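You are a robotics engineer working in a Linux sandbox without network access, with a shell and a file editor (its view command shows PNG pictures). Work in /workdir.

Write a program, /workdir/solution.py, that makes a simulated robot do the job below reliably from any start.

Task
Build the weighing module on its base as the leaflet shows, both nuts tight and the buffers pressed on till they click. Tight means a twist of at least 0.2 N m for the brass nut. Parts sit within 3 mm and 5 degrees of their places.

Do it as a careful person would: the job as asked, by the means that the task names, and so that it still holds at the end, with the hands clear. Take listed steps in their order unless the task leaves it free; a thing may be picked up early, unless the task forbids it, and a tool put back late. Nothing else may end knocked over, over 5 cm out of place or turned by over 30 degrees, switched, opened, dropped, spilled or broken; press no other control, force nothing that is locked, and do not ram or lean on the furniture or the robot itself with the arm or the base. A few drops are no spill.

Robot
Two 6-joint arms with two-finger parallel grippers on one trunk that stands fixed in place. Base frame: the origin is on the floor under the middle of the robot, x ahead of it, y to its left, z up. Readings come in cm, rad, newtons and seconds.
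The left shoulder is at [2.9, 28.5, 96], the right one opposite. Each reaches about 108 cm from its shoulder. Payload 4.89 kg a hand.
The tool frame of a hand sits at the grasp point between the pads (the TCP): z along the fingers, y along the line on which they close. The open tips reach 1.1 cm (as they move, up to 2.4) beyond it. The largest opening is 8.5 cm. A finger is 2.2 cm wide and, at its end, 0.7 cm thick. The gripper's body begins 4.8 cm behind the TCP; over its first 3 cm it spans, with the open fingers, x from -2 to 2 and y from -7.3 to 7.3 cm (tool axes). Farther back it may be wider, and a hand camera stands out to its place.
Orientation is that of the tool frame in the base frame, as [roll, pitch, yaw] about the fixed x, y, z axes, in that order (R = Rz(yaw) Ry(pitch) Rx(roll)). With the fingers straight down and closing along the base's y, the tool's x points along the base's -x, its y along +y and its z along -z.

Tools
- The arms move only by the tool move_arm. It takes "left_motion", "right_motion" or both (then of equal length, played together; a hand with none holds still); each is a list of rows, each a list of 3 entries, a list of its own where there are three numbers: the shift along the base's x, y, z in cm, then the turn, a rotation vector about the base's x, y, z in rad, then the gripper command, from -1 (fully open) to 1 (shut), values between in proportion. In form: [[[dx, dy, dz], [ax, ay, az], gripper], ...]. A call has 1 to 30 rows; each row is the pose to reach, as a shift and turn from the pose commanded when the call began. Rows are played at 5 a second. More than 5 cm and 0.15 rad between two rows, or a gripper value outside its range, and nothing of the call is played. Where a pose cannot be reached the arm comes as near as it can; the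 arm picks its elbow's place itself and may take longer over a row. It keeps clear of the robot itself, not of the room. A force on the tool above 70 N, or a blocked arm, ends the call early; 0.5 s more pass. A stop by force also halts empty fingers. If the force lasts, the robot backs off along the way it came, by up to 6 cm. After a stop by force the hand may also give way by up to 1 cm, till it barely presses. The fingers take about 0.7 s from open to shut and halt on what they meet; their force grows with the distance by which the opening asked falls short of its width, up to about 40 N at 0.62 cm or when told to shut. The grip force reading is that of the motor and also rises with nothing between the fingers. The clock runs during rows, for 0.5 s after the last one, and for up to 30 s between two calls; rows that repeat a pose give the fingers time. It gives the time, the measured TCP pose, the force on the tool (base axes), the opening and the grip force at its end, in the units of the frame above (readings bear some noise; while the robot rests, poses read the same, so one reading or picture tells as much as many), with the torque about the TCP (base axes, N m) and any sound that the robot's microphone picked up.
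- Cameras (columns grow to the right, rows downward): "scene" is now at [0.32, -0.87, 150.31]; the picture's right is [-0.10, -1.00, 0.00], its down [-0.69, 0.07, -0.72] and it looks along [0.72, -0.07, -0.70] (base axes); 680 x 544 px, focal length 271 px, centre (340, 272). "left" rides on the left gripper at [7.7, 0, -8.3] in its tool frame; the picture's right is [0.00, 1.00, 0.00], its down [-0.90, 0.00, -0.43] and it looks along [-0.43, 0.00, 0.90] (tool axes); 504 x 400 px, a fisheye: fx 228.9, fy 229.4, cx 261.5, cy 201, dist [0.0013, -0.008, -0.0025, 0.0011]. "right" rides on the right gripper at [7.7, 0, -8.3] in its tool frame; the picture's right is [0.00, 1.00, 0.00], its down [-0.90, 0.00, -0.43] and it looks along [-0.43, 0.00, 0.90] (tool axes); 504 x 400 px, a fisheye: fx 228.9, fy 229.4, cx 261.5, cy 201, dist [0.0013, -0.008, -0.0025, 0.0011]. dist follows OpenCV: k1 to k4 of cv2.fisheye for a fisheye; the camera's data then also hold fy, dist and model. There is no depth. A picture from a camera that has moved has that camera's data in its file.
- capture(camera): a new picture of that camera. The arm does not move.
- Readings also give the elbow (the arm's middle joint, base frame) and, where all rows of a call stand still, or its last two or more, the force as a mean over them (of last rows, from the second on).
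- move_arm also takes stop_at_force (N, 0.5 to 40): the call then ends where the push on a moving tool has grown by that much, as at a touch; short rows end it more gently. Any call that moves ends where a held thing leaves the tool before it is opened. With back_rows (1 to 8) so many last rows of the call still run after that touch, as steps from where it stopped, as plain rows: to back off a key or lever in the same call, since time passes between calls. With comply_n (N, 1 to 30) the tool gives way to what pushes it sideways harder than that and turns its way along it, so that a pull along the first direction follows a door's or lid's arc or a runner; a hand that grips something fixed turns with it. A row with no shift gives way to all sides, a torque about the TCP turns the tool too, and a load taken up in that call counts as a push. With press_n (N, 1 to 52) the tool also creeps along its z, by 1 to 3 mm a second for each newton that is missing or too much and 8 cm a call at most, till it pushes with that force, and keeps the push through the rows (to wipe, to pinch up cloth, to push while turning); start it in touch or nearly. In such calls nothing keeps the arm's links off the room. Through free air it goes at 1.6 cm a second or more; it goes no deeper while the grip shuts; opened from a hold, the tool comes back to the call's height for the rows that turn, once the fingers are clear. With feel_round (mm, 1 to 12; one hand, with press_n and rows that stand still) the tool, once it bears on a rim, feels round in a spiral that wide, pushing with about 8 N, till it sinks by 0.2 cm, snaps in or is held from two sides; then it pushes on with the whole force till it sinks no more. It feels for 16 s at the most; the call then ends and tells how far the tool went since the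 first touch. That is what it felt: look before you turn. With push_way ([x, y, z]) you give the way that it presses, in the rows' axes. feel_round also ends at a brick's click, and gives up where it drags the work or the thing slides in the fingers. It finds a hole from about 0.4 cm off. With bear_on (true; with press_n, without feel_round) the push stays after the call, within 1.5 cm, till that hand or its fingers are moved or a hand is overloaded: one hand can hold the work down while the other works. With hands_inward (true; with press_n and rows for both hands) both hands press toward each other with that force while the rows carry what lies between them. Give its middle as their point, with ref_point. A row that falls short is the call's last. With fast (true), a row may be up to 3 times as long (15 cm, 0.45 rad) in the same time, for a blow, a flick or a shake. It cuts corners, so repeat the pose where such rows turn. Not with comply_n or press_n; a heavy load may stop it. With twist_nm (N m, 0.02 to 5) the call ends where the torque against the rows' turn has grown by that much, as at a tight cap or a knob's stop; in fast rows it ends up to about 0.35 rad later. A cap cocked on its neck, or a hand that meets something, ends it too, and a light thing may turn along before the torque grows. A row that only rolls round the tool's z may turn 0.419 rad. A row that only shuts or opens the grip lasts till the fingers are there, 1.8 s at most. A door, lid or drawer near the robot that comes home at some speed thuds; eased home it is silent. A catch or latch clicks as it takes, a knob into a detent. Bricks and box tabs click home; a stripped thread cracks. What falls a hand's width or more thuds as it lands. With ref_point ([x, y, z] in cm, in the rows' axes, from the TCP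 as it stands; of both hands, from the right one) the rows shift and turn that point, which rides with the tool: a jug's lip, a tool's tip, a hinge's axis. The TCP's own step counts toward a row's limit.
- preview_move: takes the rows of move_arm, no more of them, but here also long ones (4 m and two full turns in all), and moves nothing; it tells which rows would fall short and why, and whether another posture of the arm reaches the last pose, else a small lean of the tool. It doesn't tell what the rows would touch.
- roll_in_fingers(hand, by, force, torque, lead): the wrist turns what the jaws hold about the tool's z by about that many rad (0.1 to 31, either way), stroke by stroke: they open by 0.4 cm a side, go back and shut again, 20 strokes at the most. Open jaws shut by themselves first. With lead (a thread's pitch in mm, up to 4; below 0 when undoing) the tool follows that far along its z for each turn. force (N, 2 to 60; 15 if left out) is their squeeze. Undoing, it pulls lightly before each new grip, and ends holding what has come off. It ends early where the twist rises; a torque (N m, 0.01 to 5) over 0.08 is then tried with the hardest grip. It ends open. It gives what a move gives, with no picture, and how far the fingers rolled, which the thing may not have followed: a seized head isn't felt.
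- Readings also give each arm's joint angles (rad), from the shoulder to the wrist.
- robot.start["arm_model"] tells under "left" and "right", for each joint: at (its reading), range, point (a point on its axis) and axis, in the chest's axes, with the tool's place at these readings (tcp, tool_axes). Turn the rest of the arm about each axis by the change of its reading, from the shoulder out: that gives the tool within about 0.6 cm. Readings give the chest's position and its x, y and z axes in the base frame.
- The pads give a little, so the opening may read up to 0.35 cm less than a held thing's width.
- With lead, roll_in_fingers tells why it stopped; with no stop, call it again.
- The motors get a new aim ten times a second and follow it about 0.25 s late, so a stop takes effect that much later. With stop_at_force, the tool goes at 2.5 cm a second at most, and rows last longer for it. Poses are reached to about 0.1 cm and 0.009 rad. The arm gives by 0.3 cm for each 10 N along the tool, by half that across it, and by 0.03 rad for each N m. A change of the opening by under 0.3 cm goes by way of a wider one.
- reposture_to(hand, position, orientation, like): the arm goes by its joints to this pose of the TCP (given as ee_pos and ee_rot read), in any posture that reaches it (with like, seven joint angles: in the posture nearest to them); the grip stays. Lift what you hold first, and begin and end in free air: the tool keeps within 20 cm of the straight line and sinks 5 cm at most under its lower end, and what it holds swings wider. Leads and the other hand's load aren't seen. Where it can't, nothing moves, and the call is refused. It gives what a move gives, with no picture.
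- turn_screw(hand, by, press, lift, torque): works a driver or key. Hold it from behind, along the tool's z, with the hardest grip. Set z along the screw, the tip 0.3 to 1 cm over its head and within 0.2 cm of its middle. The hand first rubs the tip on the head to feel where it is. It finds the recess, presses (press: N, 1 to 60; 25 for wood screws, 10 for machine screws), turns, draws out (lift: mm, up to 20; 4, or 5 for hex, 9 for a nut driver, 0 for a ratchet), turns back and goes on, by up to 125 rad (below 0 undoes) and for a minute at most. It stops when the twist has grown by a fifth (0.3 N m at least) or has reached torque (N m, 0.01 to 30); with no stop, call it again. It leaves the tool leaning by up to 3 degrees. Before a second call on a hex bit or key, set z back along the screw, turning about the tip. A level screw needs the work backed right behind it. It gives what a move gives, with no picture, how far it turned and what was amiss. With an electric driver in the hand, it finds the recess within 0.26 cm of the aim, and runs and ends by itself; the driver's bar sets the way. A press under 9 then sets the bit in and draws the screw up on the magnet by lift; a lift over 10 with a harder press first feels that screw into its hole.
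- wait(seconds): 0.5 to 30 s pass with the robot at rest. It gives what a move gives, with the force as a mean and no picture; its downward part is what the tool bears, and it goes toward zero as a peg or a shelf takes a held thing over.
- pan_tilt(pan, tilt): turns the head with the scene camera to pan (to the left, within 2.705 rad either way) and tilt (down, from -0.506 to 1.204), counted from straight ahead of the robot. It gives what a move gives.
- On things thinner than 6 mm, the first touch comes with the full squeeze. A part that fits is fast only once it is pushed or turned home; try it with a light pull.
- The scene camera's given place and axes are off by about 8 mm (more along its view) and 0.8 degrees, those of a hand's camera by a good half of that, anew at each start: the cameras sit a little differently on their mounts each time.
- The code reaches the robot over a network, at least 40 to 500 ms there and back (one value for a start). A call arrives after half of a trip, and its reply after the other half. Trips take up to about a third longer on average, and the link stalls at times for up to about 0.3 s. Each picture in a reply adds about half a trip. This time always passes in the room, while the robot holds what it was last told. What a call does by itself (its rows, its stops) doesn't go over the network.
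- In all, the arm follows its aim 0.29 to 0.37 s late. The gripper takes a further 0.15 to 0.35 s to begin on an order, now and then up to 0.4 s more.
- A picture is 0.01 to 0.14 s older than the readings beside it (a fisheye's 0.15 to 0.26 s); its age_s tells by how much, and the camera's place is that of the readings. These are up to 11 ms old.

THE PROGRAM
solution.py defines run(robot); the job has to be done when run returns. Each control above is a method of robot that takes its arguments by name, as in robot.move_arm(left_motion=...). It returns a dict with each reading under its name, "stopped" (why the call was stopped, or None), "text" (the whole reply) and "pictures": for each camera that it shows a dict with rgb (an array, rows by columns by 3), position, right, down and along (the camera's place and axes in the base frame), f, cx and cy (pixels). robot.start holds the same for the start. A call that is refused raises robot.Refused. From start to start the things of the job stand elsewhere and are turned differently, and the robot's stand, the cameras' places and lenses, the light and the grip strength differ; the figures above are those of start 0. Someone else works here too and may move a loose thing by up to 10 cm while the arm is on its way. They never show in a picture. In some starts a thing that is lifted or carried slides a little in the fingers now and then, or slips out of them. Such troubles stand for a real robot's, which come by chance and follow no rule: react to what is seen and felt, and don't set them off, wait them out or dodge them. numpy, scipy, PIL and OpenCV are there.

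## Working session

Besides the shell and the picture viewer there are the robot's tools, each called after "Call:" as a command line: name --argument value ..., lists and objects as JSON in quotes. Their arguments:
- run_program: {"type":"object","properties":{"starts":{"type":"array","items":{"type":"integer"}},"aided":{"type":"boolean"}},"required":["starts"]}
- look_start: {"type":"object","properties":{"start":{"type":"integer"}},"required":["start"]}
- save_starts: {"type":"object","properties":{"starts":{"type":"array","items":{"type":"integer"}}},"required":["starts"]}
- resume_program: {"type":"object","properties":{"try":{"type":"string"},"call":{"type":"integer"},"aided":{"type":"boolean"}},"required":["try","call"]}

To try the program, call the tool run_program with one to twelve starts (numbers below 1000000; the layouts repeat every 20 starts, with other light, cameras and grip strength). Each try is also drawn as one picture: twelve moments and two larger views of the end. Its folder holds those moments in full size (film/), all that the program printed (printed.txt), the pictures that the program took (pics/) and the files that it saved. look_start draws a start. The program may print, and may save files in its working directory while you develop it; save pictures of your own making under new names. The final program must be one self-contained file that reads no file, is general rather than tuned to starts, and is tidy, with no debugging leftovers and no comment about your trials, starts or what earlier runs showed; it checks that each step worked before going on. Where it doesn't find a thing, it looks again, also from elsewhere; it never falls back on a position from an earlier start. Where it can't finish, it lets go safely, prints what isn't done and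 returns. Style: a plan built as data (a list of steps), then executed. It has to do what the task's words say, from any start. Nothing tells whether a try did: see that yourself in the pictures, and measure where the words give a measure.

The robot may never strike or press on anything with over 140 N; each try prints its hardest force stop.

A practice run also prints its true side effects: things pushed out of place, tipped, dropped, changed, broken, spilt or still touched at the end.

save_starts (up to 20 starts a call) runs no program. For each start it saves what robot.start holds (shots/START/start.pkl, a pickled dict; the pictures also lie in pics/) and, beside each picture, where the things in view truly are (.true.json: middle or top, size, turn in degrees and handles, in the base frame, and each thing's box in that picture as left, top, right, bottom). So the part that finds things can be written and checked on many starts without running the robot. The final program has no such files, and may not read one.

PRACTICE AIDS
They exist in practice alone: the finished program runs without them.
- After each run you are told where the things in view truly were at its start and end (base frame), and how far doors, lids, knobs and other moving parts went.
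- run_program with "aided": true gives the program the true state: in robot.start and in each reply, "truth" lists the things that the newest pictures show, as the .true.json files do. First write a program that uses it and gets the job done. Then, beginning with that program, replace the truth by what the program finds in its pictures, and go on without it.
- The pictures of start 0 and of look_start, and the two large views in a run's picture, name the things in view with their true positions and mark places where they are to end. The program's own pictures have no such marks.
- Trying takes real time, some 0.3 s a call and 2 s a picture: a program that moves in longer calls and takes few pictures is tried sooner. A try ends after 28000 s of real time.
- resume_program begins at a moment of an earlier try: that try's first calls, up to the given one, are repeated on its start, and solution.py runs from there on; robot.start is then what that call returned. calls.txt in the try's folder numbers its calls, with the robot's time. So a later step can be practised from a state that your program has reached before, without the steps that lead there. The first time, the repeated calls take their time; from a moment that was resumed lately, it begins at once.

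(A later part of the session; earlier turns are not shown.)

```bash
cd /workdir/dev; cat p6_plan.py
```

```text
# ----------------------------------------------------------------------------
# The plan, in the leaflet's order
# ----------------------------------------------------------------------------


@dataclass(frozen=True)
class Step:
    name: str
    kind: Kind
    onto: str       # the part whose pins take this one
    place: tuple    # in that part's frame
    pins: float     # how far the pins stand above the place
    fixing: str     # "slip", "screw", "click" or "lay"


PLAN = [
    Step("lower spacer", SPACER, "base", (-6.1, 0, 1.4), 4.1, "slip"),
    Step("load cell", CELL, "base", (-2.0, 0, 2.4), 3.1, "slip"),
    Step("lower nut", NUT, "base", (-7.2, 0, 4.6), 0.9, "screw"),
    Step("upper spacer", SPACER, "load cell", (4.1, 0, 2.2), 2.9, "slip"),
    Step("carrier", CARRIER, "load cell", (5.2, 0, 3.2), 1.9, "slip"),
    Step("upper nut", NUT, "load cell", (5.2, 0, 4.2), 0.9, "screw"),
    *[Step(f"buffer {k + 1}", BUFFER, "carrier", (x, y, 1.0), 0.9, "click") for k, (x, y) in enumerate(CORNERS)],
    Step("pan", PAN, "carrier", (0, 0, 3.1), 1.0, "lay"),
]
LAST_STEP = {step.kind: step for step in PLAN}


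class Trouble(Exception):
    """A try went wrong; the step may be tried again."""


# ----------------------------------------------------------------------------
# Choosing grasps, places and ways
# ----------------------------------------------------------------------------

LEANS = [0] + [side * lean for lean in (0.05, 0.1, 0.2, 0.3, 0.42, 0.55, 0.7) for side in (1, -1)]
APPROACH = 5.0    # how far back along the fingers the hand waits and looks before a grasp
HOVER = 0.8       # how far above its pins a part waits while the hand looks at it
ROLL_OVER = 0.86  # well past the angle at which a slab on its side tips over


@dataclass(eq=False)
class Grasp:
    part: Part
    held: np.ndarray    # the part's pose in the tool frame
    width: float
    opening: float
    cost: float
    for_fitting: bool = False

    @property
    def tool(self):
        return self.part.pose @ inverse(self.held)


def backed_off(tool, length):
    return tool @ frame((0, 0, -length))


def ways_to_hold(part):
    """Every grip of an upright part, with the camera on either side and the fingers at every lean."""
    for grip in part.kind.grips:
        for yaw in (grip.yaw, grip.yaw + math.pi):
            for lean in LEANS:
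                sine = math.sin(lean)
                tips = flat(grip.x, grip.y, grip.z, yaw) @ tool_pose((1.1 * sine, 0, 1.1 * abs(sine)), 0, lean)
                held = inverse(backed_off(tips, tip_reach(grip.width)))
                yield Grasp(part, held, grip.width, grip.width, grip.cost + 4 * abs(lean), grip.for_fitting and not part.kind.foot_side)


def ways_to_set_up(part):
    """Grasps of a fallen round part from which a swing of the hand stands it up, or lays an upturned one on its side."""
    kind, tilt, axis = part.kind, tilt_of(part.pose), part.pose[:3, 2]
    width, upturned = kind.grips[0].width, tilt > 2.5
    next_tilt = math.pi / 2 if upturned else 0.0
    for heading in np.arange(0, 2 * math.pi, math.pi / 6) if upturned else [math.atan2(axis[1], axis[0])]:
        for side, lean in itertools.product((1, -1), (0, 0.3, -0.3, 0.55, -0.55, 0.7, -0.7, -0.87, -1.02)):
            next_lean = lean + side * (tilt - next_tilt)
            if not -1.05 < next_lean < 0.72:
                continue
            # The pads' corners just clear the ground, both before the swing and after it.
            ups = np.array([tool_pose((0, 0, 0), 0, each)[2, [0, 2]] for each in (lean, next_lean)])
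            heights = -1.1 * np.abs(ups[:, 0]) + (kind.depth(tilt), kind.depth(next_tilt)) - 0.18
            x, z = np.linalg.solve(ups, heights)
            tool = tool_pose(part.centre, heading + (side < 0) * math.pi, lean) @ frame((-x, 0, -z - tip_reach(width)))
            yield Grasp(part, inverse(tool) @ part.pose, width, width, 2 + 2 * max(lean, next_lean, 0.55) + 0.1 * lean)


def rest_for(held):
    """About the origin: the pose in which a part that is held so is let go, and the part as it then comes to rest.

    A slab on its side is let go on its edge, rolled so far that it tips onto its foot.
    """
    kind, lean = held.kind, math.atan2(held.pose[0, 2], -held.pose[2, 2])
    if kind.foot_side:
        edge = (0, kind.foot_side * kind.upright.shape.boxes[0][1][2] / 2, 0)
        return frame(turn=(-kind.foot_side * ROLL_OVER, 0, 0)) @ inverse(frame(edge)), Part(kind.upright, flat(0, 1.5 * kind.foot_side, 0))
    pose = np.eye(4)
    if abs(lean) > 1.3 and kind.period == 0:
        pose = tool_pose((0, 0, 0), 0, math.copysign(math.pi / 2, lean) - lean) @ held.pose
        pose = shifted(pose, *((0, 0, kind.depth(math.pi / 2)) - apply(pose, kind.middle)))
    return pose, Part(kind, pose)


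def has_room(bench, grasp):
    """Whether the open fingers can come down round the part; sets the opening and adds to the cost."""
    for play, cost in ((1.8, 0.0), (1.1, 0.4)):
        room = min(bench.room(arm, backed_off(grasp.tool, back), grasp.width + play, [grasp.part]) for back in (0, 2.5, APPROACH))
        if room:
            grasp.opening, grasp.cost = grasp.width + play, grasp.cost + cost + 1 - room
            return True
    return False


def best_grasp(bench, arm, part, suits=lambda grasp: True):
    """The cheapest grasp that the arm reaches, that has room and that suits; None if there is none."""
    grasps = [grasp for grasp in (ways_to_set_up if part.fallen else ways_to_hold)(part)
              if arm.reaches(grasp.tool) and arm.reaches(shifted(backed_off(grasp.tool, APPROACH), dz=1))]
    for grasp in grasps:
        grasp.cost += 0.15 * abs(arm.roll(grasp.tool))
    best = None
    for grasp in sorted(grasps, key=lambda grasp: grasp.cost):
        if best and grasp.cost > best.cost:
            break
        if has_room(bench, grasp) and (not best or grasp.cost < best.cost) and suits(grasp):
            best = grasp
    return best


def place_of(bench, step):
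    return bench.built[step.onto].pose @ frame(step.place)


def foreseen(bench, step):
    """The bench as it will be when the step's turn has come."""
    later, turn = copy.copy(bench), PLAN.index(step)
    later.built = dict(bench.built)
    later.loose = [part for part in bench.loose if PLAN.index(LAST_STEP[part.kind.upright]) >= turn]
    for earlier in PLAN[:turn]:
        later.built.setdefault(earlier.name, Part(earlier.kind, place_of(later, earlier)))
    return later


def seat_for(bench, arm, step, held, width):
    """The pose in which a part, so held, is best set on its place; None if the hand cannot do that."""
    lean = math.acos(np.clip(-held[2, 2], -1, 1))
    if lean > {"slip": 0.35, "lay": 0.45, "click": 0.25, "screw": 0.07}[step.fixing]:
        return None
    seats = [place_of(bench, step) @ flat(0, 0, 0, yaw) for yaw in np.arange(0, 2 * math.pi - 0.01, step.kind.period or math.pi / 10)]
    roll = 2.2 if step.fixing == "screw" else 0.0
    for seat in sorted(seats, key=lambda seat: abs(arm.roll(seat @ inverse(held)) - roll)):
        tool = seat @ inverse(held)
        if (arm.reaches(tool) and arm.reaches(shifted(tool, dz=step.pins + HOVER), 0.3)
                and bench.room(arm, tool, width + 1.0, margins=(0.03,))):
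            return seat
    return None


def direct_grasp(bench, arm, part, step):
    """A grasp with which the part can go straight to its place."""
    return best_grasp(bench, arm, part, lambda grasp: grasp.for_fitting and seat_for(bench, arm, step, grasp.held, grasp.width) is not None)


def free_spot(bench, arm, fitter, step):
    """Where `arm` can let go of the part that it holds, so that `fitter` can take it on; and the part as it will rest there."""
    kind, held, later = arm.held.kind, arm.held.pose, foreseen(bench, step)
    release, rest = rest_for(arm.held)
    here, goal = apply(arm.aim @ held, kind.middle), place_of(later, step)[:3, 3]
    spots = grid_points(*WORK_AREA, bench.z, 2.5).reshape(-1, 3)
    spots = [spot for spot in spots[bench.look_up(bench.to_edge, spots) > rest.kind.high[1] + 4]
             if fitter.slack(tool_pose(spot + (0, 0, APPROACH + 3))) > 1.5]
    spots.sort(key=lambda spot: distance(spot, here) + 0.5 * distance(spot, goal) - 2 * min(bench.look_up(bench.to_edge, spot)[0], 12))
    yaws = sorted(np.arange(0, 2 * math.pi - 0.01, math.pi / 8), key=lambda yaw: abs(arm.roll(flat(*goal, yaw) @ release @ inverse(held))))
    opening, least = (arm.width + 0.6, 0.2) if kind.foot_side else (arm.width + 1.4, 0.5)

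    def has_space(place, margin):
        points, tool = apply(place @ rest.pose, part_points(rest.kind)), place @ release @ inverse(held)
        return (arm.reaches(tool) and arm.reaches(shifted(backed_off(tool, APPROACH), dz=1))
                and bench.look_up(bench.to_edge, points).min() > 2.5 and bench.look_up(bench.to_clutter, points).min() > 3.5
                and bench.is_free(points, margin) and all(bench.room(arm, backed_off(tool, back), opening) >= least for back in (0, 2.5, APPROACH)))

    for margin in (2.5, 1.2):
        places = (flat(*spot, yaw) for spot in spots if bench.is_free(spot[None], min(kind.high[1], 1.5) + margin) for yaw in yaws)
        for place in itertools.islice((place for place in places if has_space(place, margin)), 60):
            part = Part(rest.kind, place @ rest.pose)
            if best_grasp(bench, fitter, part) if part.fallen else direct_grasp(later, fitter, part, step):
                return place @ release, part
    raise Trouble(f"no free spot for the {kind.name}")


def is_clear(bench, arm, tool, margin):
    """Whether the hand, and what it holds, can be at that pose."""
    if not arm.reaches(tool, 0.1) or not bench.room(arm, tool, arm.opening, margins=(margin,)):
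        return False
    if arm.held is None:
        return True
    points = apply(tool @ arm.held.pose, part_points(arm.held.kind))
    return points[:, 2].min() > bench.z + margin and bench.is_free(points, margin)


def way_to(bench, arm, goal):
    """Poses that lead the hand up, across and down to the goal, no higher than it needs."""
    start = arm.aim
    top = max(start[2, 3], goal[2, 3])
    for margin in (1.5, 0.6):
        for rise in (0, 1, 2, 3.5, 5, 7, 10, 14):
            up, over = (arm.within_reach(shifted(pose, dz=top + rise - pose[2, 3]), 0.2) for pose in (start, goal))
            across = [arm.within_reach(pose, 0.2) for pose in arm.path(up, over, step=3.0)]
            near_end = 2 * margin + 1
            if all(is_clear(bench, arm, pose, margin if min(norm(pose[:3, 3] - end[:3, 3]) for end in (start, goal)) > near_end else 0.3)
                   for pose in arm.path(up, *across, step=1.5)):
                return [up, *across, goal]
    return None


def viewpoint(arm, target, away, yaw=0.0, lean=0.0):
    """A tool pose from which the hand's camera sees the target, clear of the fingers."""
    pose = tool_pose((0, 0, 0), yaw, lean)
    eye, sight = (pose @ arm.camera.mount)[:3, 3], pose[:3, :3] @ (-0.25, 0, 0.968)
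    return arm.within_reach(shifted(pose, *(np.array(target) - away * sight - eye)))


def viewpoint_over(bench, arm, grasp):
    """Back along the fingers from the grasp, as far as the hand needs with its present opening."""
    poses = [arm.within_reach(backed_off(grasp.tool, APPROACH + more), 0.2) for more in (0, 2, 4, 7)]
    return next((pose for pose in poses if is_clear(bench, arm, pose, 0.6)), poses[-1])
```

```bash
cd /workdir/dev; sed -n 1,420p p7_job.py
```

```text
# ----------------------------------------------------------------------------
# The job
# ----------------------------------------------------------------------------

TIGHT = 0.3      # N m with which the nuts are done up
PITCH = 1.0      # mm
SEATED = 0.3     # a part that stops higher above its place than this is not home
TRIES = 6        # for each step


class Job:
    def __init__(self, robot):
        self.robot, self.bench = robot, Bench()
        self.left, self.right = Arm(robot, "left"), Arm(robot, "right")
        self.base_astray = False

    # -- moving and looking

    def travel(self, arm, goal):
        way = way_to(self.bench, arm, goal)
        if way is None:
            raise Trouble("no clear way for the hand")
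        if not arm.move(*way, step=3.0 if arm.held else Arm.ROW_SHIFT):
            raise Trouble(f"the hand was stopped on its way: {arm.reply['stopped']}")

    def park(self, arm):
        """Take the hand back to its own side, high above the bench's front."""
        goal = tool_pose((WORK_AREA[0] - 6, arm.shoulder[1] * 1.1, self.bench.z + 26))
        if norm(arm.aim[:3, 3] - goal[:3, 3]) > 1:
            self.travel(arm, goal)

    def take_turn(self, arm):
        self.park(self.left if arm is self.right else self.right)

    def look(self, arm):
        picture = self.robot.capture(camera=arm.name)["pictures"][arm.name]
        arm.camera.note_mount(picture, arm.pose)
        return View(picture, arm.camera, arm.opening, self.bench.points())

    def look_from(self, arm, pose):
        self.travel(arm, pose)
        return self.look(arm)

    # -- getting to know the bench

    def survey(self):
        """Pictures of the whole work area from above, each with the region that it shows well."""
        x0, x1, y0, y1 = WORK_AREA
        shots = []
        for arm, stops in ((self.left, (0.68, 0.86)), (self.right, (0.56, 0.38, 0.2))):
            self.take_turn(arm)
            for share in stops:
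                y = y0 + share * (y1 - y0)
                view = self.look_from(arm, viewpoint(arm, ((x0 + x1) / 2 - 4, y, self.bench.z), 34))
                shots.append((view, (x0, x1, max(y - 24, y0), min(y + 24, y1))))
        return shots

    def find_base(self, shots):
        """Its brass stop tells which way round the base stands; once built on, it is taken to have kept that way."""
        known, found = self.bench.built.get("base"), []
        for view, region in shots:
            for pose in candidates(view, BASE, np.eye(4), self.bench.z, region, ()):
                pose = fit_standing([view], BASE, pose)
                score, share = agreement(view, BASE, pose)
                ways = [pose, pose @ flat(0, 0, 0, math.pi)]
                stop = grid_points(2.4, 4, -0.8, 0.8, 2, 0.2)
                signs = [way[:3, 0] @ known.pose[:3, 0] if known else sample(view.tint("brass"), view.pixels(apply(way, stop))).mean()
                         for way in ways]
                if score > 0.4 and share > 0.5 and max(signs) > 0.1:
                    found.append(Part(BASE, ways[int(np.argmax(signs))], score * share))
        if not found:
            raise Trouble("the base is not to be seen")
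        best = max(found, key=lambda part: part.score)
        self.bench.built.setdefault("base", best)
        self.bench.move_module(best.pose)

    def track_base(self, views, fitted=()):
        """See whether the base, which stands loose, is still where it was, and follow it."""
        bench, base = self.bench, self.bench.built["base"]
        others = bench.module[1:] + bench.loose + list(fitted)
        pose = fit_standing(views, BASE, base.pose, others, COARSE, 0.3)
        score, share = max(agreement(view, BASE, pose, others) for view in views)
        if share > 0.4 and score < 0.35:
            self.base_astray = True
            raise Trouble("the base is not where it was")
        if share > 0.4 and score > 0.6:
            ends = [(-8, 0, 0), (8, 0, 0)]
            moved = np.linalg.norm(apply(pose, ends) - apply(base.pose, ends), axis=1).max() > 0.17
            bench.move_module(blend(base.pose, pose, 1.0 if moved else 0.3))

    def feel_height(self):
        """Touch the base's plate with the shut fingers, to learn how high it and the bench are."""
        arm, base = self.right, self.bench.built["base"]
        spot = min((apply(base.pose, (0, y, PLATE)) for y in (-4, 4)), key=lambda spot: distance(spot, arm.shoulder))
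        touch = backed_off(tool_pose(spot), tip_reach(0))
        self.travel(arm, shifted(touch, dz=6))
        arm.work_fingers(0)
        arm.move(shifted(touch, dz=2))
        touched = not arm.play(arm.path(arm.aim, shifted(touch, dz=-1.5), step=0.12), stop_at_force=3)
        error = arm.pose[2, 3] - touch[2, 3]
        arm.move(shifted(touch, dz=6))
        arm.work_fingers(FULL_OPENING)
        if not touched:
            raise Trouble("the base's plate was not felt")
        base.pose = shifted(base.pose, dz=error)
        self.bench.z = base.pose[2, 3]

    def circle_base(self, arm, angles):
        middle = apply(self.bench.built["base"].pose, (0, 0, PLATE))
        self.take_turn(arm)
        return [self.look_from(arm, viewpoint(arm, middle, 21, yaw, lean)) for yaw, lean in angles]

    def calibrate(self, views, slack):
        """Find where a hand's camera truly sits from its pictures of the base, whose place may be off by `slack`."""
        base, camera = self.bench.built["base"], views[0].camera
        first, correction = base.pose, camera.correction

        def arrange(x):
            camera.correction = correction @ frame(x[:3], x[3:6])
            return shifted(first, *x[6:9]) @ flat(0, 0, 0, x[9])

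        spread = np.r_[0.5, 0.5, 0.5, 0.015, 0.015, 0.015, slack, 0.05 * slack[0]] + 1e-5
        base.pose = fit(views, BASE, arrange, spread, ((14, True), (10, True)) + COARSE + FINE[2:], self.bench.loose)
        self.bench.z = base.pose[2, 3]
        if np.median([agreement(view, BASE, base.pose, self.bench.loose)[0] for view in views]) < 0.6:
            camera.correction, base.pose = correction, first
            raise Trouble("the pictures of the base do not agree")

    def take_stock(self, shots):
        self.bench.loose = []
        for view, region in shots:
            self.bench.add_sightings(view, region)
        self.bench.map_out([view for view, _ in shots])

    def prepare(self):
        shots = self.survey()
        self.find_base(shots)
        self.take_stock(shots)
        views = self.circle_base(self.right, ((-2.2, 0), (-1.4, 0), (-0.7, 0.35), (0, 0), (0.7, 0.35), (1.6, 0), (2.4, -0.2)))
        self.calibrate(views, (1, 1, 1))
        self.feel_height()
        self.calibrate(views, (1, 1, 0))
        self.calibrate(self.circle_base(self.left, ((-1.6, 0.2), (-0.6, 0.3), (0.5, 0.2))), (0, 0, 0))
        self.take_stock(shots)

    # -- fetching a part

    def search(self, kind):
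        """Look over the bench again, then round the module from all sides, until a part of the kind shows."""
        bench = self.bench
        bench.lost.add(kind)
        for view, region in self.survey():
            bench.add_sightings(view, region)
        middle = bench.built["base"].centre
        for arm, dx, dy, yaw in ((self.right, 0, -14, -1.6), (self.right, 12, 0, 2.6), (self.right, 0, 14, 1.6), (self.right, -12, 0, 0),
                                 (self.right, 8, -32, 1.0), (self.left, 8, 30, -1.0)):
            if any(part.kind.upright is kind for part in bench.loose):
                return
            self.take_turn(arm)
            target = (middle[0] + dx, middle[1] + dy, bench.z)
            bench.add_sightings(self.look_from(arm, viewpoint(arm, target, 25, yaw)), region_about(target, 22))

    def choose(self, step):
        """The arm and the grasp for the step's next move, and whether that takes the part straight to its place.

        A part that the growing module would shut in is moved first.
        """
        bench, arms = self.bench, (self.right, self.left)

        def moves(parts):
            return [(arm, grasp, False) for part in parts for arm in arms if (grasp := best_grasp(bench, arm, part))]

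        if not any(part.kind.upright is step.kind for part in bench.loose):
            self.search(step.kind)
        parts = [part for part in bench.loose if part.kind.upright is step.kind]
        shut_in = [part for part in bench.loose if part.score > 0.65 and LAST_STEP[part.kind.upright].name not in bench.built
                   and not any(best_grasp(foreseen(bench, LAST_STEP[part.kind.upright]), arm, part) for arm in arms)]
        options = (moves(shut_in)
                   or [(self.right, grasp, True) for part in parts if (grasp := direct_grasp(bench, self.right, part, step))]
                   or moves(parts))
        if not options:
            bench.loose = [part for part in bench.loose if part not in parts]
            raise Trouble(f"no {step.kind.name} is to be had")
        return min(options, key=lambda option: option[1].cost - 2 * option[1].part.score)

    def sight(self, arm, part):
        """Look again at a loose part and at what is round it. Tells whether it is still about where it was."""
        bench, view = self.bench, self.look(arm)
        bench.loose.remove(part)
        others = bench.module + bench.loose
        before, pose = part.centre, fit_standing([view], part.kind, part.pose, others)
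        score, share = rate(view, part.kind, pose, others)
        if score < 0.65:
            bench.lost.add(part.kind.upright)
        bench.add_sightings(view, region_about(before, 16))
        rivals = [other.score for other in bench.loose if other.kind.upright is part.kind.upright and covers(part, other.centre)]
        if score < max([0.45] + [rival - 0.05 for rival in rivals]) or share < 0.25:
            return False
        part.pose = pose
        bench.loose = [other for other in bench.loose if not covers(part, other.centre)] + [part]
        return distance(before, part.centre) < 1.5

    def close_in(self, arm, grasp):
        """Bring the open hand over the part and look. Tells whether the grasp still holds good."""
        self.take_turn(arm)
        self.travel(arm, viewpoint_over(self.bench, arm, grasp))
        arm.work_fingers(grasp.opening)
        return self.sight(arm, grasp.part) and arm.reaches(grasp.tool, 0.2) and has_room(self.bench, grasp)

    def pick(self, arm, grasp):
        """Come down round the part, see that it is there, take it and lift it. Tells whether that worked."""
        part, above = grasp.part, backed_off(grasp.tool, APPROACH)
        arm.work_fingers(grasp.opening)
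        arm.move(above)
        if arm.move(backed_off(grasp.tool, 3.2), grasp.tool, step=0.4, stop_at_force=8) and self.sight(arm, part):
            off = inverse(arm.pose) @ grasp.tool
            if norm(off[:2, 3]) < 0.5 and norm(turn_between(np.eye(4), off)) < 0.12:
                if norm(off[:2, 3]) > 0.15:
                    arm.move(grasp.tool, step=0.1, stop_at_force=8)
                    off = inverse(arm.pose) @ grasp.tool
                arm.work_fingers(0)
                if -0.45 < arm.opening - grasp.width < 0.15 and arm.opening > 0.03:
                    self.bench.loose.remove(part)
                    arm.held, arm.width = Part(part.kind, shifted(grasp.held, off[0, 3], 0, off[2, 3])), grasp.width
                    if not arm.move(arm.within_reach(shifted(arm.aim, dz=2.0), 0.2), step=0.7):
                        raise Trouble(f"the {part.kind.name} slipped as it was lifted")
                    return True
                arm.work_fingers(max(grasp.opening, arm.opening + 1))
        arm.move(above, step=1.5)
        self.bench.add_sightings(self.look(arm), region_about(part.centre, 16))
        return False

    def measure_hold(self, arm):
        """Look at the part in the fingers and bring its pose there up to date."""
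        view, held = self.look(arm), arm.held
        pose, score = fit_held(view, held, arm.width)
        if not arm.gripping or score < 0.35:
            raise Trouble(f"the {held.kind.name} is not in the fingers as it should be")
        held.pose = inverse(view.tool) @ pose
        return view

    def let_go(self, arm, back, play=1.2):
        """Open the fingers a little and draw them away."""
        arm.work_fingers(arm.width + play)
        arm.held = None
        arm.move(backed_off(arm.aim, 1.5), step=0.4)
        arm.move(arm.within_reach(backed_off(arm.aim, back - 1.5), 0.2), step=1.5)

    def put_down(self, arm, step):
        """Set the held part on a free spot from which the right hand can fit it."""
        kind = arm.held.kind
        pose, part = free_spot(self.bench, arm, self.right, step if step.kind is kind.upright else LAST_STEP[kind.upright])
        self.travel(arm, arm.within_reach(shifted(pose, dz=2.5) @ inverse(arm.held.pose), 0.2))
        with contextlib.suppress(Trouble):
            self.measure_hold(arm)
        tool = pose @ inverse(arm.held.pose)
        arm.move(arm.within_reach(shifted(tool, dz=2.0), 0.2))
        near = shifted(tool, dz=0.5)
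        arm.play(arm.path(arm.aim, near, step=0.4) + arm.path(near, shifted(tool, dz=-0.2), step=0.1), stop_at_force=4)
        if not arm.gripping:
            raise Trouble(f"the {kind.name} slipped out of the fingers")
        self.let_go(arm, APPROACH, 0.6 if kind.foot_side else 1.2)
        self.bench.loose.append(part)

    def fetch(self, step):
        """Get a part for the step into the right hand, if need be by way of a better spot."""
        for _ in range(8):
            arm, grasp, direct = self.choose(step)
            if self.close_in(arm, grasp) and self.pick(arm, grasp):
                if direct:
                    return
                self.put_down(arm, step)
        raise Trouble(f"the {step.kind.name} could not be fetched")

    # -- fitting a part

    def seat(self, step):
        arm = self.right
        seat = seat_for(self.bench, arm, step, arm.held.pose, arm.width)
        if seat is None:
            raise Trouble(f"the {step.kind.name} is held badly for its place")
        return seat

    def line_up(self, step):
        """Hold the part just above its pins; gives the tool pose at which it is home."""
        arm = self.right
        for move, height in ((self.travel, 2.0), (Arm.move, HOVER)):
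            move(arm, arm.within_reach(shifted(self.seat(step), dz=step.pins + height) @ inverse(arm.held.pose), 0.1))
            view = self.measure_hold(arm)
            if step.kind is not PAN:
                self.track_base([view], [Part(step.kind, view.tool @ arm.held.pose)])
        home = self.seat(step) @ inverse(arm.held.pose)
        arm.move(shifted(home, dz=step.pins + HOVER - 0.3))
        return home

    def gap(self, home):
        """How far above its place the held part is."""
        arm = self.right
        if not arm.gripping:
            raise Trouble(f"the {arm.held.kind.name} slipped out of the fingers")
        return arm.pose[2, 3] - home[2, 3]

    def lower(self, step, home, force):
        """Down along the pins until the part bears on something."""
        arm, heights = self.right, [step.pins + 0.3, step.pins - 0.3, 0.3, -0.3]
        rows = arm.path(arm.aim, shifted(home, dz=heights[0]))
        for start, end, length in zip(heights, heights[1:], (0.1, 0.3, 0.1)):
            rows += arm.path(shifted(home, dz=start), shifted(home, dz=end), step=length)
        arm.play(rows, stop_at_force=force)

    def lift_off(self, step, home, why):
        arm = self.right
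        arm.move(shifted(arm.aim, dz=step.pins + HOVER - self.gap(home)), step=0.5)
        raise Trouble(f"the {step.kind.name} {why}")

    def ease_on(self, step, home, depth):
        """Slide the part down its pins to `depth` above home, feeling for the way where it catches."""
        self.lower(step, home, 6)
        for _ in range(3):
            if self.gap(home) >= depth:
                self.right.press(10, feel_round=3, push_way=[0, 0, -1])
        if self.gap(home) >= depth:
            self.lift_off(step, home, "did not go onto its pins")

    def slip(self, step, home):
        """Put a part with two holes on a stud and a dowel, and square it up within their play."""
        arm = self.right
        self.ease_on(step, home, SEATED)
        pins = frame(apply(arm.pose @ arm.held.pose, step.kind.holes))
        arm.move(about(pins, frame(turn=turn_between(arm.pose, home)), arm.pose), stop_at_force=6)
        arm.play(arm.path(arm.aim, shifted(arm.aim, dz=-0.5), step=0.1), stop_at_force=3)

    def lay(self, step, home):
        """Set the pan on the buffers, whose cones draw it into place."""
        self.lower(step, home, 4)
        if self.gap(home) > 0.55:
            self.lift_off(step, home, "did not go over the buffers' tips")

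    def holds_fast(self):
        """Pull lightly at the part in the fingers."""
        arm = self.right
        start = arm.pose
        stuck = not arm.play(arm.path(start, shifted(start, dz=0.7), step=0.08), stop_at_force=6)
        return stuck and arm.gripping and arm.pose[2, 3] - start[2, 3] < 0.25

    def screw(self, step, home):
        arm = self.right
        self.ease_on(step, home, step.pins - 0.17)
        stud = frame(apply(arm.aim @ arm.held.pose, (0, 0, 0)))
        angles = np.arange(0.13, arm.roll(arm.aim) + Arm.WRIST_LIMIT - 0.3, 0.13)
        turns = list(itertools.takewhile(lambda pose: arm.slack(pose) > 0, (about(stud, flat(0, 0, 0, -angle), arm.aim) for angle in angles)))
        arm.press(5, turns, twist_nm=0.15)
        if not self.holds_fast():
            self.lift_off(step, home, "did not take its thread")
        self.centre_on_nut()
        for _ in range(5):
            if arm.use("roll_in_fingers", by=31, lead=PITCH, torque=TIGHT)["stopped"] and self.is_tight():
                return
        raise Trouble("the nut did not get tight")

    def centre_on_nut(self):
        """Take hold of the nut anew if it is off the hand's axis."""
        arm, grip = self.right, NUT.grips[0]
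        off = apply(arm.held.pose, (0, 0, grip.z)) - (0, 0, tip_reach(grip.width))
        if abs(off[0]) > 0.12 or abs(off[2]) > 0.2:
            arm.work_fingers(arm.width + 1.0)
            arm.held.pose = shifted(arm.held.pose, -off[0], 0, -off[2])
            arm.move(arm.pose @ frame((off[0], 0, off[2])), step=0.1, stop_at_force=6)

    def is_tight(self):
        """Twist the nut by small steps and read whether it bears the torque."""
        arm = self.right
        arm.grip = 1 - 2 * arm.opening / FULL_OPENING
        arm.work_fingers(0)
        torques = []
        while len(torques) < 12 and max(torques, default=0) < TIGHT - 0.02 and arm.roll(arm.aim) > -Arm.WRIST_LIMIT:
            arm.play([arm.aim @ flat(0, 0, 0, 0.03)] * 2)
            torques.append(arm.read("moment")[2])
        return len(torques) > 0 and (max(torques) >= TIGHT - 0.02 or np.mean(torques[-3:]) > 0.22)

    def click(self, step, home):
        """Press a buffer onto its pin till it is heard to snap home."""
        arm = self.right
        arm.sounds = ""
        self.lower(step, home, 6)
        for force, feeling in ((10, {"feel_round": 3}), (14, {}), (10, {"feel_round": 4}), (20, {})):
            if not self.snapped() and (feeling or self.gap(home) < step.pins - 0.2):
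                arm.press(force, push_way=[0, 0, -1], **feeling)
        if not self.snapped():
            self.lift_off(step, home, "did not click")

    def snapped(self):
        sounds = self.right.sounds
        return max(sounds.rfind("snap"), sounds.rfind("click")) > sounds.rfind("pop")

    def inspect(self, step):
        """Look from two sides at a part that has been fitted, and note where it truly sits."""
        arm, bench = self.right, self.bench
        part = Part(step.kind, place_of(bench, step))
        bench.built[step.name] = part
        views = [self.look(arm)]
        heading, yaw = arm.posture(arm.aim)[1], arm.unwound(arm.aim)[6]
        views.append(self.look_from(arm, viewpoint(arm, part.centre, 19, yaw + math.copysign(1.5, heading - yaw))))
        del bench.built[step.name]
        self.track_base(views, [part])
        place, others = place_of(bench, step), bench.module + bench.loose
        part.pose = fit_free(views, part.kind, place, others)
        part.score = max(agreement(view, part.kind, part.pose, others)[0] for view in views)
        error = inverse(place) @ part.pose
        self.note = (error, part.score, [agreement(view, part.kind, part.pose, others) for view in views])
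        part.pose = place @ flat(error[0, 3], error[1, 3], 0, yaw_of(error))
        bench.built[step.name] = part

    # -- the steps, and what is done when one goes wrong

    def recover(self, step):
        """Empty the hands and find out again where things are."""
        for arm in (self.right, self.left):
            if arm.held and arm.gripping:
                self.put_down(arm, step)
```

```bash
cd /workdir/dev; sed -n '421,$p' p7_job.py; cat p8_run.py; cat devtail.py; cat build.py
```

```text
            elif arm.held:
                kind, spot = arm.held.kind.upright, arm.aim[:3, 3]
                self.bench.lost.add(kind)
                arm.held = None
                arm.move(arm.within_reach(shifted(arm.aim, dz=5)))
                arm.work_fingers(FULL_OPENING)
                self.bench.add_sightings(self.look_from(arm, viewpoint(arm, (*spot[:2], self.bench.z), 27)), region_about(spot, 22))
        if self.base_astray:
            self.find_base(self.survey())
            self.base_astray = False

    def do(self, step):
        """Carry out a step, trying again where it goes wrong. Tells whether it is done."""
        for _ in range(TRIES):
            try:
                self.recover(step)
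                self.fetch(step)
                getattr(self, step.fixing)(step, self.line_up(step))
                self.let_go(self.right, step.pins + 3)
                self.inspect(step)
                return True
            except Trouble as trouble:
                print(f"{step.name}: {trouble}")
        return False

    def finish(self):
        """Leave both hands empty and clear of the bench."""
        for arm in (self.right, self.left):
            with contextlib.suppress(Trouble):
                self.park(arm)


def run(robot):
    job = Job(robot)
    job.prepare()
    for step in PLAN:
        if not job.do(step):
            break
    job.finish()

# ======================= development harness (not part of the final program)
import pickle, io, os, sys, time, traceback, json
np.set_printoptions(precision=3, suppress=True, linewidth=200)
_say = print
def print(*a, **k):
    k.pop('file', None)
    if LOGGING:
        with open('log.txt', 'a') as f: _say(*a, file=f, **k)
    if not LOGGING or not str(a[0]).startswith((' ', '==')): _say(*a, **k)
LOGGING = CALL0 is not None
_kn = lambda k: k.name + (str(k.foot_side) if k.foot_side else '')
_KINDS = {_kn(k): k for k in LOOSE_KINDS + (BASE,) + ON_SIDE}
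class _Spy:
    def __init__(s, robot): s.r = robot; s.start = robot.start; s.Refused = robot.Refused; s.n = CALL0; s.pics = 0; s.truth = None; s.t0 = time.time()
    def __getattr__(s, name):
        f = getattr(s.r, name)
        def g(**kw):
            if s.n > 560: raise RuntimeError('call budget')
            r = f(**kw); s.n += 1
            h = kw.get('hand') or ('left' if 'left_motion' in kw else 'right')
            if name == 'capture': s.pics += 1; s.truth = r.get('truth')
            elif h + '_ee_pos' in r and VERBOSE:
                o = {k: v for k, v in kw.items() if 'motion' not in k}
                print(f"  [{s.n}] t={r['time']} {name} {h[0]} n={len(kw.get(h + '_motion', []))} {o or ''} p={r[h + '_ee_pos']} r={r[h + '_ee_rot']} F={r.get(h + '_mean force') or r[h + '_ft_force']} M={r[h + '_moment']} w={r[h + '_grip_width']} g={r[h + '_gripper_force']}", r['stopped'] or '',
                      {k: v for k, v in r.items() if not k.startswith(('left', 'right', 'chest', 'head')) and k not in ('time', 'text', 'stopped', 'pictures', 'truth')} or '')
                if name != 'move_arm' or set(o) - {'stop_at_force'} or r['stopped'] or 'sound' in r['text'].lower(): print('     TEXT', ' | '.join(l for l in r['text'].split('\n') if not l.startswith(('left', 'right', 'chest', 'head', 'time'))))
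            return r
        return g
class _P(pickle.Pickler):
    def persistent_id(s, o):
        if isinstance(o, Kind): return 'K' + _kn(o)
        if isinstance(o, _Spy): return 'R'
        if isinstance(o, type) and o.__name__ in ('Job', 'Arm', 'Bench', 'Part', 'Camera', 'Grasp', 'Step'): return 'C' + o.__name__
class _U(pickle.Unpickler):
    robot = None
    def persistent_load(s, p): return _KINDS[p[1:]] if p[0] == 'K' else s.robot if p == 'R' else globals()[p[1:]]
def _save(o, fn):
    with open(fn, 'wb') as f: _P(f).dump(o)
def _load(fn, robot=None):
    u = _U(open(fn, 'rb')); u.robot = robot; return u.load()
def _d(p): return f"({p[0, 3]:.2f},{p[1, 3]:.2f},{p[2, 3]:.2f}) yaw {math.degrees(yaw_of(p)):.1f} tilt {math.degrees(tilt_of(p)):.1f}"
def _strip(job):
    for a in (job.left, job.right): a.reply = {k: v for k, v in a.reply.items() if k != 'pictures'}
def _wrap(cls, name, before=None, after=None):
    if not hasattr(cls, name): return
    f = getattr(cls, name)
    def g(s, *a, **k):
        c = before(s, *a) if before else None
        try: r = f(s, *a, **k)
        except Trouble as e:
            if not getattr(e, 'shown', 0): print(f'!! Trouble in {name} at call {s.robot.n}: {e}'); e.shown = 1
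            raise
        if after: after(s, r, c, *a)
        return r
    setattr(cls, name, g)
def _ck(s, label):
    _strip(s); _save(s, f'ck_{s.robot.n}.pkl'); print(f'== {label} (checkpoint {s.robot.n})')
def _after_look(s, v, c, arm):
    _strip(s); pic = dict(v.lens); pic['rgb'] = cv2.imencode('.png', np.ascontiguousarray(pic['rgb']))[1]
    _save((pic, arm.name, s, sys._getframe(2).f_code.co_name), f'look_{s.robot.n}.pkl')
    if VERBOSE: print(f'  [{s.robot.n}] look {arm.name} for {sys._getframe(2).f_code.co_name}')
    if s.robot.truth:
        T = s.robot.truth; T = T['things'] if isinstance(T, dict) else T
        near = [t for t in T if (distance(t['centre'], arm.aim[:3, 3]) < 9 or t['tilt'] > 3) and t['name'] == getattr(s, 'now', '')]
        print('  truth', '; '.join(f"{t['name']} {t['centre']} yaw {t['yaw']} tilt {t['tilt']}" for t in near))
def _stock(s, *a):
    print('  loose:', '; '.join(f'{_kn(p.kind).split()[-1]} ({p.centre[0]:.1f},{p.centre[1]:.1f}) {math.degrees(yaw_of(p.pose)):.0f} s{p.score:.2f}' + (f' tilt {math.degrees(tilt_of(p.pose)):.0f}' if tilt_of(p.pose) > .1 else '') for p in s.bench.loose))
_wrap(Job, 'look', None, _after_look)
_wrap(Job, 'do', lambda s, st: (setattr(s, 'now', st.kind.name), _ck(s, st.name)))
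_wrap(Job, 'line_up', lambda s, st: _ck(s, 'line_up ' + st.name), lambda s, r, c, st: None)
_wrap(Job, 'take_stock', None, _stock)
_wrap(Job, 'calibrate', None, lambda s, r, c, V, *a: print('  calibrated', V[0].camera.correction[:3, 3], turn_between(np.eye(4), V[0].camera.correction), 'base', _d(s.bench.built['base'].pose), 'mount', V[0].camera.mount[:3, 3], 'agree', [round(agreement(v, BASE, s.bench.built['base'].pose, s.bench.loose)[0], 2) for v in V]))
_wrap(Job, 'choose', None, lambda s, r, c, *a: print('  choose', r[0].name, 'direct' if r[2] else 'MOVE', _kn(r[1].part.kind), _d(r[1].part.pose), f'cost {r[1].cost:.2f} lean {math.acos(min(1, -r[1].tool[2, 2])):.2f} w {r[1].width} open {r[1].opening:.1f}'))
_wrap(Job, 'sight', None, lambda s, r, c, arm, p: print('  sight', r, _d(p.pose)))
_wrap(Job, 'pick', None, lambda s, r, c, arm, g: print('  pick', r, arm.opening))
_wrap(Job, 'measure_hold', lambda s, arm: arm.held.pose.copy(), lambda s, r, c, arm: print('  hold moved', (arm.held.pose[:3, 3] - c[:3, 3]), turn_between(c, arm.held.pose), 'agree %.2f %.2f' % agreement(r, arm.held.kind, r.tool @ arm.held.pose), 'centre', Part(arm.held.kind, r.tool @ arm.held.pose).centre.round(2)))
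_wrap(Job, 'lower', None, lambda s, r, c, st, home, f: print('  lower gap %.2f' % (s.right.pose[2, 3] - home[2, 3])))
for _n in ('slip', 'lay', 'click', 'screw'): _wrap(Job, _n, None, lambda s, r, c, st, home: print('  fitted, off home', s.right.pose[:3, 3] - home[:3, 3], turn_between(home, s.right.pose)))
_wrap(Job, 'track_base', lambda s, *a: s.bench.built['base'].pose.copy(), lambda s, r, c, *a: print('  base moved', _d(inverse(c) @ s.bench.built['base'].pose)) if norm((c - s.bench.built['base'].pose)[:3, 3]) > 0.05 else None)
_wrap(Job, 'search', None, _stock)
_wrap(Job, 'recover', lambda s, *a: bool(s.left.held or s.right.held), lambda s, r, c, *a: _stock(s) if c else None)
_wrap(Job, 'inspect', None, lambda s, r, c, st, *a: print('  inspect', st.name, 'err', _d(s.note[0]), np.array(s.note[2]).ravel().round(2), 'in base frame', _d(inverse(s.bench.built['base'].pose) @ s.bench.built[st.name].pose), 'world', _d(s.bench.built[st.name].pose)) if st.name in s.bench.built else None)
for _n in ('travel', 'pick', 'fetch', 'put_down', 'find_base'): _wrap(Job, _n)
_real_run = run
def run(robot):
    spy = _Spy(robot)
    try:
        if RESUME:
            job = _load(RESUME, spy)
            for a in (job.left, job.right):
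                if a.name + '_ee_pos' in robot.start: a.reply = robot.start
            experiment(job)
        elif 'experiment' in globals():
            experiment(Job(spy))
        else:
            _real_run(spy)
    except Exception:
        print(traceback.format_exc(limit=-3))
    print('calls', spy.n, 'pictures', spy.pics, 'cpu', round(time.process_time()), 'real', round(time.time() - spy.t0))
import sys,glob,re
# build.py final | dev [exp.py] [checkpoint] [-q]
src=''.join(open(f).read() for f in sorted(glob.glob('/workdir/dev/p[0-9]_*.py')))
a=[x for x in sys.argv[1:] if x!='-q']
if a[0]=='dev':
    ck=a[2] if len(a)>2 else None
    src+=f"\nVERBOSE={'-q' not in sys.argv}\nRESUME={ck!r}\nCALL0={int(re.search(r'ck_(\d+)',ck).group(1)) if ck else 0}\n"+open('/workdir/dev/devtail.py').read()
    if len(a)>1 and a[1]!='-': src+=open(a[1]).read()
compile(src,'solution.py','exec')
open('/workdir/solution.py','w').write(src)
print(len(src.splitlines()),'lines')
```

```bash
cd /workdir/dev; cat t4.py t6.py t7.py lib.py log.sh show.py; ls ../ ../tries 2>/dev/null | head -60
```

```text
exec(open('/workdir/dev/lib.py').read())
from layouts import layout
BASES={1:(85.2,-11),6:(85.2,-16),9:(85.2,-16),10:(85.2,-11),11:(85.2,-16),12:(90.2,-11),13:(90.2,-21),14:(85.2,-16),16:(85.2,-11)}
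def setup(s):
    class R: start=pickle.load(open(f'/workdir/shots/{s}/start.pkl','rb'))
    job=Job(R); b=job.bench
    for t in layout(s):
        if t['name']=='module base': BASES[s]=t['centre'][:2]
        if t['name'] in _KINDS: b.loose.append(Part(_KINDS[t['name']],flat(*t['centre'][:2],74,np.radians(t['yaw']))))
    bx,by=BASES[s]; b.built['base']=Part(BASE,flat(bx,by,74,-math.pi/2))
    P=grid_points(*b.MAP_AREA,74,b.MAP_STEP)
    b.to_edge=np.maximum(0,np.minimum(P[...,0]-(bx-25),by+38-P[...,1]))
    b.to_clutter=np.maximum(0,P[...,1]+65+(by+11)*0); b.to_tall=np.hypot(np.maximum(0,bx+18-P[...,0]),np.maximum(0,np.abs(P[...,1]-by)-21))
    return job
if __name__=='__main__':
  for s in map(int,sys.argv[1:]) if sys.argv[1:] else range(20):
    job=setup(s); b=job.bench; out=[]; t0=time.time()
    for st in PLAN:
        try:
            for k in range(5):
                arm,g,direct=job.choose(st); b.loose.remove(g.part)
                lean=math.acos(min(1,-g.tool[2,2]))
                if direct:
                    seat=seat_for(b,arm,st,g.held,g.width); b.built[st.name]=Part(st.kind,seat); out.append(f'{st.kind.name.split()[-1][:3]}{lean:.1f}'); break
                arm.held=Part(g.part.kind,g.held); arm.aim=g.tool; arm.width=g.width
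                sp,_p=free_spot(b,arm,job.right,st if st.kind is g.part.kind else LAST_STEP[g.part.kind]); arm.held=None
                if sp is None: raise Trouble('no spot')
                out.append(f'[{arm.name[0]}{lean:.1f} w{g.width}>{sp[0,3]:.0f},{sp[1,3]:.0f}]'); b.loose.append(Part(g.part.kind,sp))
        except Trouble as e:
            out.append(f'FAIL({st.name}: {e})'); b.built[st.name]=Part(st.kind,place_of(b,st))
    print(s,' '.join(out),'%.0fs'%(time.time()-t0))
exec(open('/workdir/dev/lib.py').read())
for kind in (NUT,BUFFER):
    for tilt in kind.falls:
        part=Part(kind,flat(80,-30,0,0.3)@kind.resting(tilt))
        for g in list(ways_to_set_up(part))[:8]:
            h=Part(kind,g.held); rest=rest_for(h); t2=rest@inverse(g.held)
            tips=np.array([(-1.1,0,tip_reach(g.width)),(1.1,0,tip_reach(g.width))])
            z0,z1=kind.shape.rounds[0][2:4]; ax=apply(g.held,[(0,0,z) for z in np.linspace(z0,z1,21)])
            inside=((np.abs(ax[:,0])<1.1)&(ax[:,2]<tip_reach(g.width))).mean()*(z1-z0)
            print(kind.name,'%.2f'%tilt,'tips',apply(g.tool,tips)[:,2].round(2),apply(t2,tips)[:,2].round(2),'body %.1f %.1f'%(apply(g.tool,HAND_BODY)[:,2].min(),apply(t2,HAND_BODY)[:,2].min()),'next tilt %.2f'%tilt_of(rest),'y up %.2f'%t2[2,1],'overlap %.2f'%inside,'cost %.1f'%g.cost)
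exec(open('/workdir/dev/lib.py').read())
for run,ns in (('16_7',(65,68,75,78,83,90)),('16_12',(65,68,75,78,81,83,86,93)),('16_3',(64,67))):
    for n in ns:
        v,job,arm,why=load_look(run,n); b=job.bench; t0=time.time()
        c=(74.5,6.7) if run=='16_7' else (72,15) if run=='16_12' else (69.7,11.7)
        F=[p for k in (CELL,)+ON_SIDE[1:] for p in detect(v,k,b.z,region_about(c,12),b.module)]
        print(run,n,' | '.join(f'{p.kind.foot_side} {p.centre[:2].round(1)} {math.degrees(yaw_of(p.pose)):.0f} s{p.score:.2f}' for p in sorted(F,key=lambda p:-p.score)[:4]),'%.1fs'%(time.time()-t0))
import glob,pickle,json,time,sys
for _f in sorted(glob.glob('/workdir/dev/p[0-9]_*.py')): exec(compile(open(_f).read(),_f,'exec'))
np.set_printoptions(precision=3,suppress=True,linewidth=170)
BP=grid_points(62,104,-60,24,74,1.0).reshape(-1,3)
def tool_of(r,h): return frame(r[h+'_ee_pos'],Rotation.from_euler('xyz',r[h+'_ee_rot']).as_rotvec())
def draw(view,parts,z=2,crop=True,pad=10):
    im=cv2.resize(np.clip(view.image*[130,150,140],0,255).astype(np.uint8)[:,:,::-1],None,fx=z,fy=z,interpolation=cv2.INTER_CUBIC); U=[]
    for p in parts:
        e=expected_edges(view,p.kind.shape,p.pose,()); U.append(e.pixels)
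        for u in e.pixels: cv2.circle(im,(int((u[0]+.5)*z),int((u[1]+.5)*z)),1 if z>2 else 0,(0,255,255),-1)
    if crop and U and len(np.vstack(U)):
        U=np.vstack(U); lo=np.maximum(U.min(0)-pad,0)*z; hi=(U.max(0)+pad)*z; im=im[int(lo[1]):int(hi[1]),int(lo[0]):int(hi[0])]
    return im[::-1,::-1]
def sheet(ims,cols,fn='/workdir/v/z.png'):
    h=max(i.shape[0] for i in ims); w=max(i.shape[1] for i in ims)
    out=np.zeros((h*((len(ims)+cols-1)//cols),w*cols,3),np.uint8)
    for k,i in enumerate(ims): out[k//cols*h:k//cols*h+i.shape[0],k%cols*w:k%cols*w+i.shape[1]]=i if i.ndim==3 else i[...,None]
    cv2.imwrite(fn,out)
VERBOSE=False;RESUME=None;CALL0=None
_t=open('/workdir/dev/devtail.py').read(); exec(_t[:_t.index("_wrap(Job, 'look'")])
def rundir(run):
    r,_,s=str(run).partition('_'); return glob.glob(f'/workdir/runs/{int(r):03d}_start{s or "*"}')[0]
def load_look(run,n):
    fn=f'{rundir(run)}/look_{n}.pkl'
    pic,name,job,why=_load(fn); pic['rgb']=cv2.imdecode(pic['rgb'],1); arm=getattr(job,name)
    return View(pic,arm.camera,arm.opening,job.bench.points()),job,arm,why
def looks(run): return sorted(int(f.split('_')[-1][:-4]) for f in glob.glob(f'{rundir(run)}/look_*.pkl'))
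#!/bin/bash
# log.sh run_start [pattern] [width]
r=${1%%_*}; s=${1##*_}
cat /workdir/runs/$(printf %03d $r)_start$s/log.txt | grep -v '^     TEXT *$' | grep -v 'TEXT stopped in row [0-9]* (right hand): the force on the tool changed' | sed -E "s/move_arm //; s/; the commanded pose.*//; s/'stop_at_force'/saf/; s/the force on the tool changed by as much as was asked/FORCE/g; s/ \((right|left) hand\)//g; s/stopped in row/row/g; s/, 'push_way': \[0, 0, -1\]//; s/it sank and bears again, or is held from two sides/SANK/g" | grep -E "${2:-.}" | cut -c1-${3:-300}
exec(open('/workdir/dev/lib.py').read())
# show.py run zoom cols n1 n2 ...   (whole pictures with the job's idea drawn in)
run,z,cols=sys.argv[1],float(sys.argv[2]),int(sys.argv[3]); ims=[]
for n in sys.argv[4:]:
    raw=n.endswith('r'); n=int(n.rstrip('r'))
    v,job,arm,why=load_look(run,n); parts=job.bench.module+job.bench.loose
    if arm.held: parts=parts+[Part(arm.held.kind,v.tool@arm.held.pose)]
    im=draw(v,[] if raw else parts,z=z,crop=False).copy(); im=im[int(90*z):,int(40*z):int(464*z)].copy()
    cv2.putText(im,str(n),(5,18),0,0.6,(0,0,255),2); ims.append(im)
sheet(ims,cols)
../:
dev
pics
runs
shots
solution.py
start0
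tools_list.py
v
```

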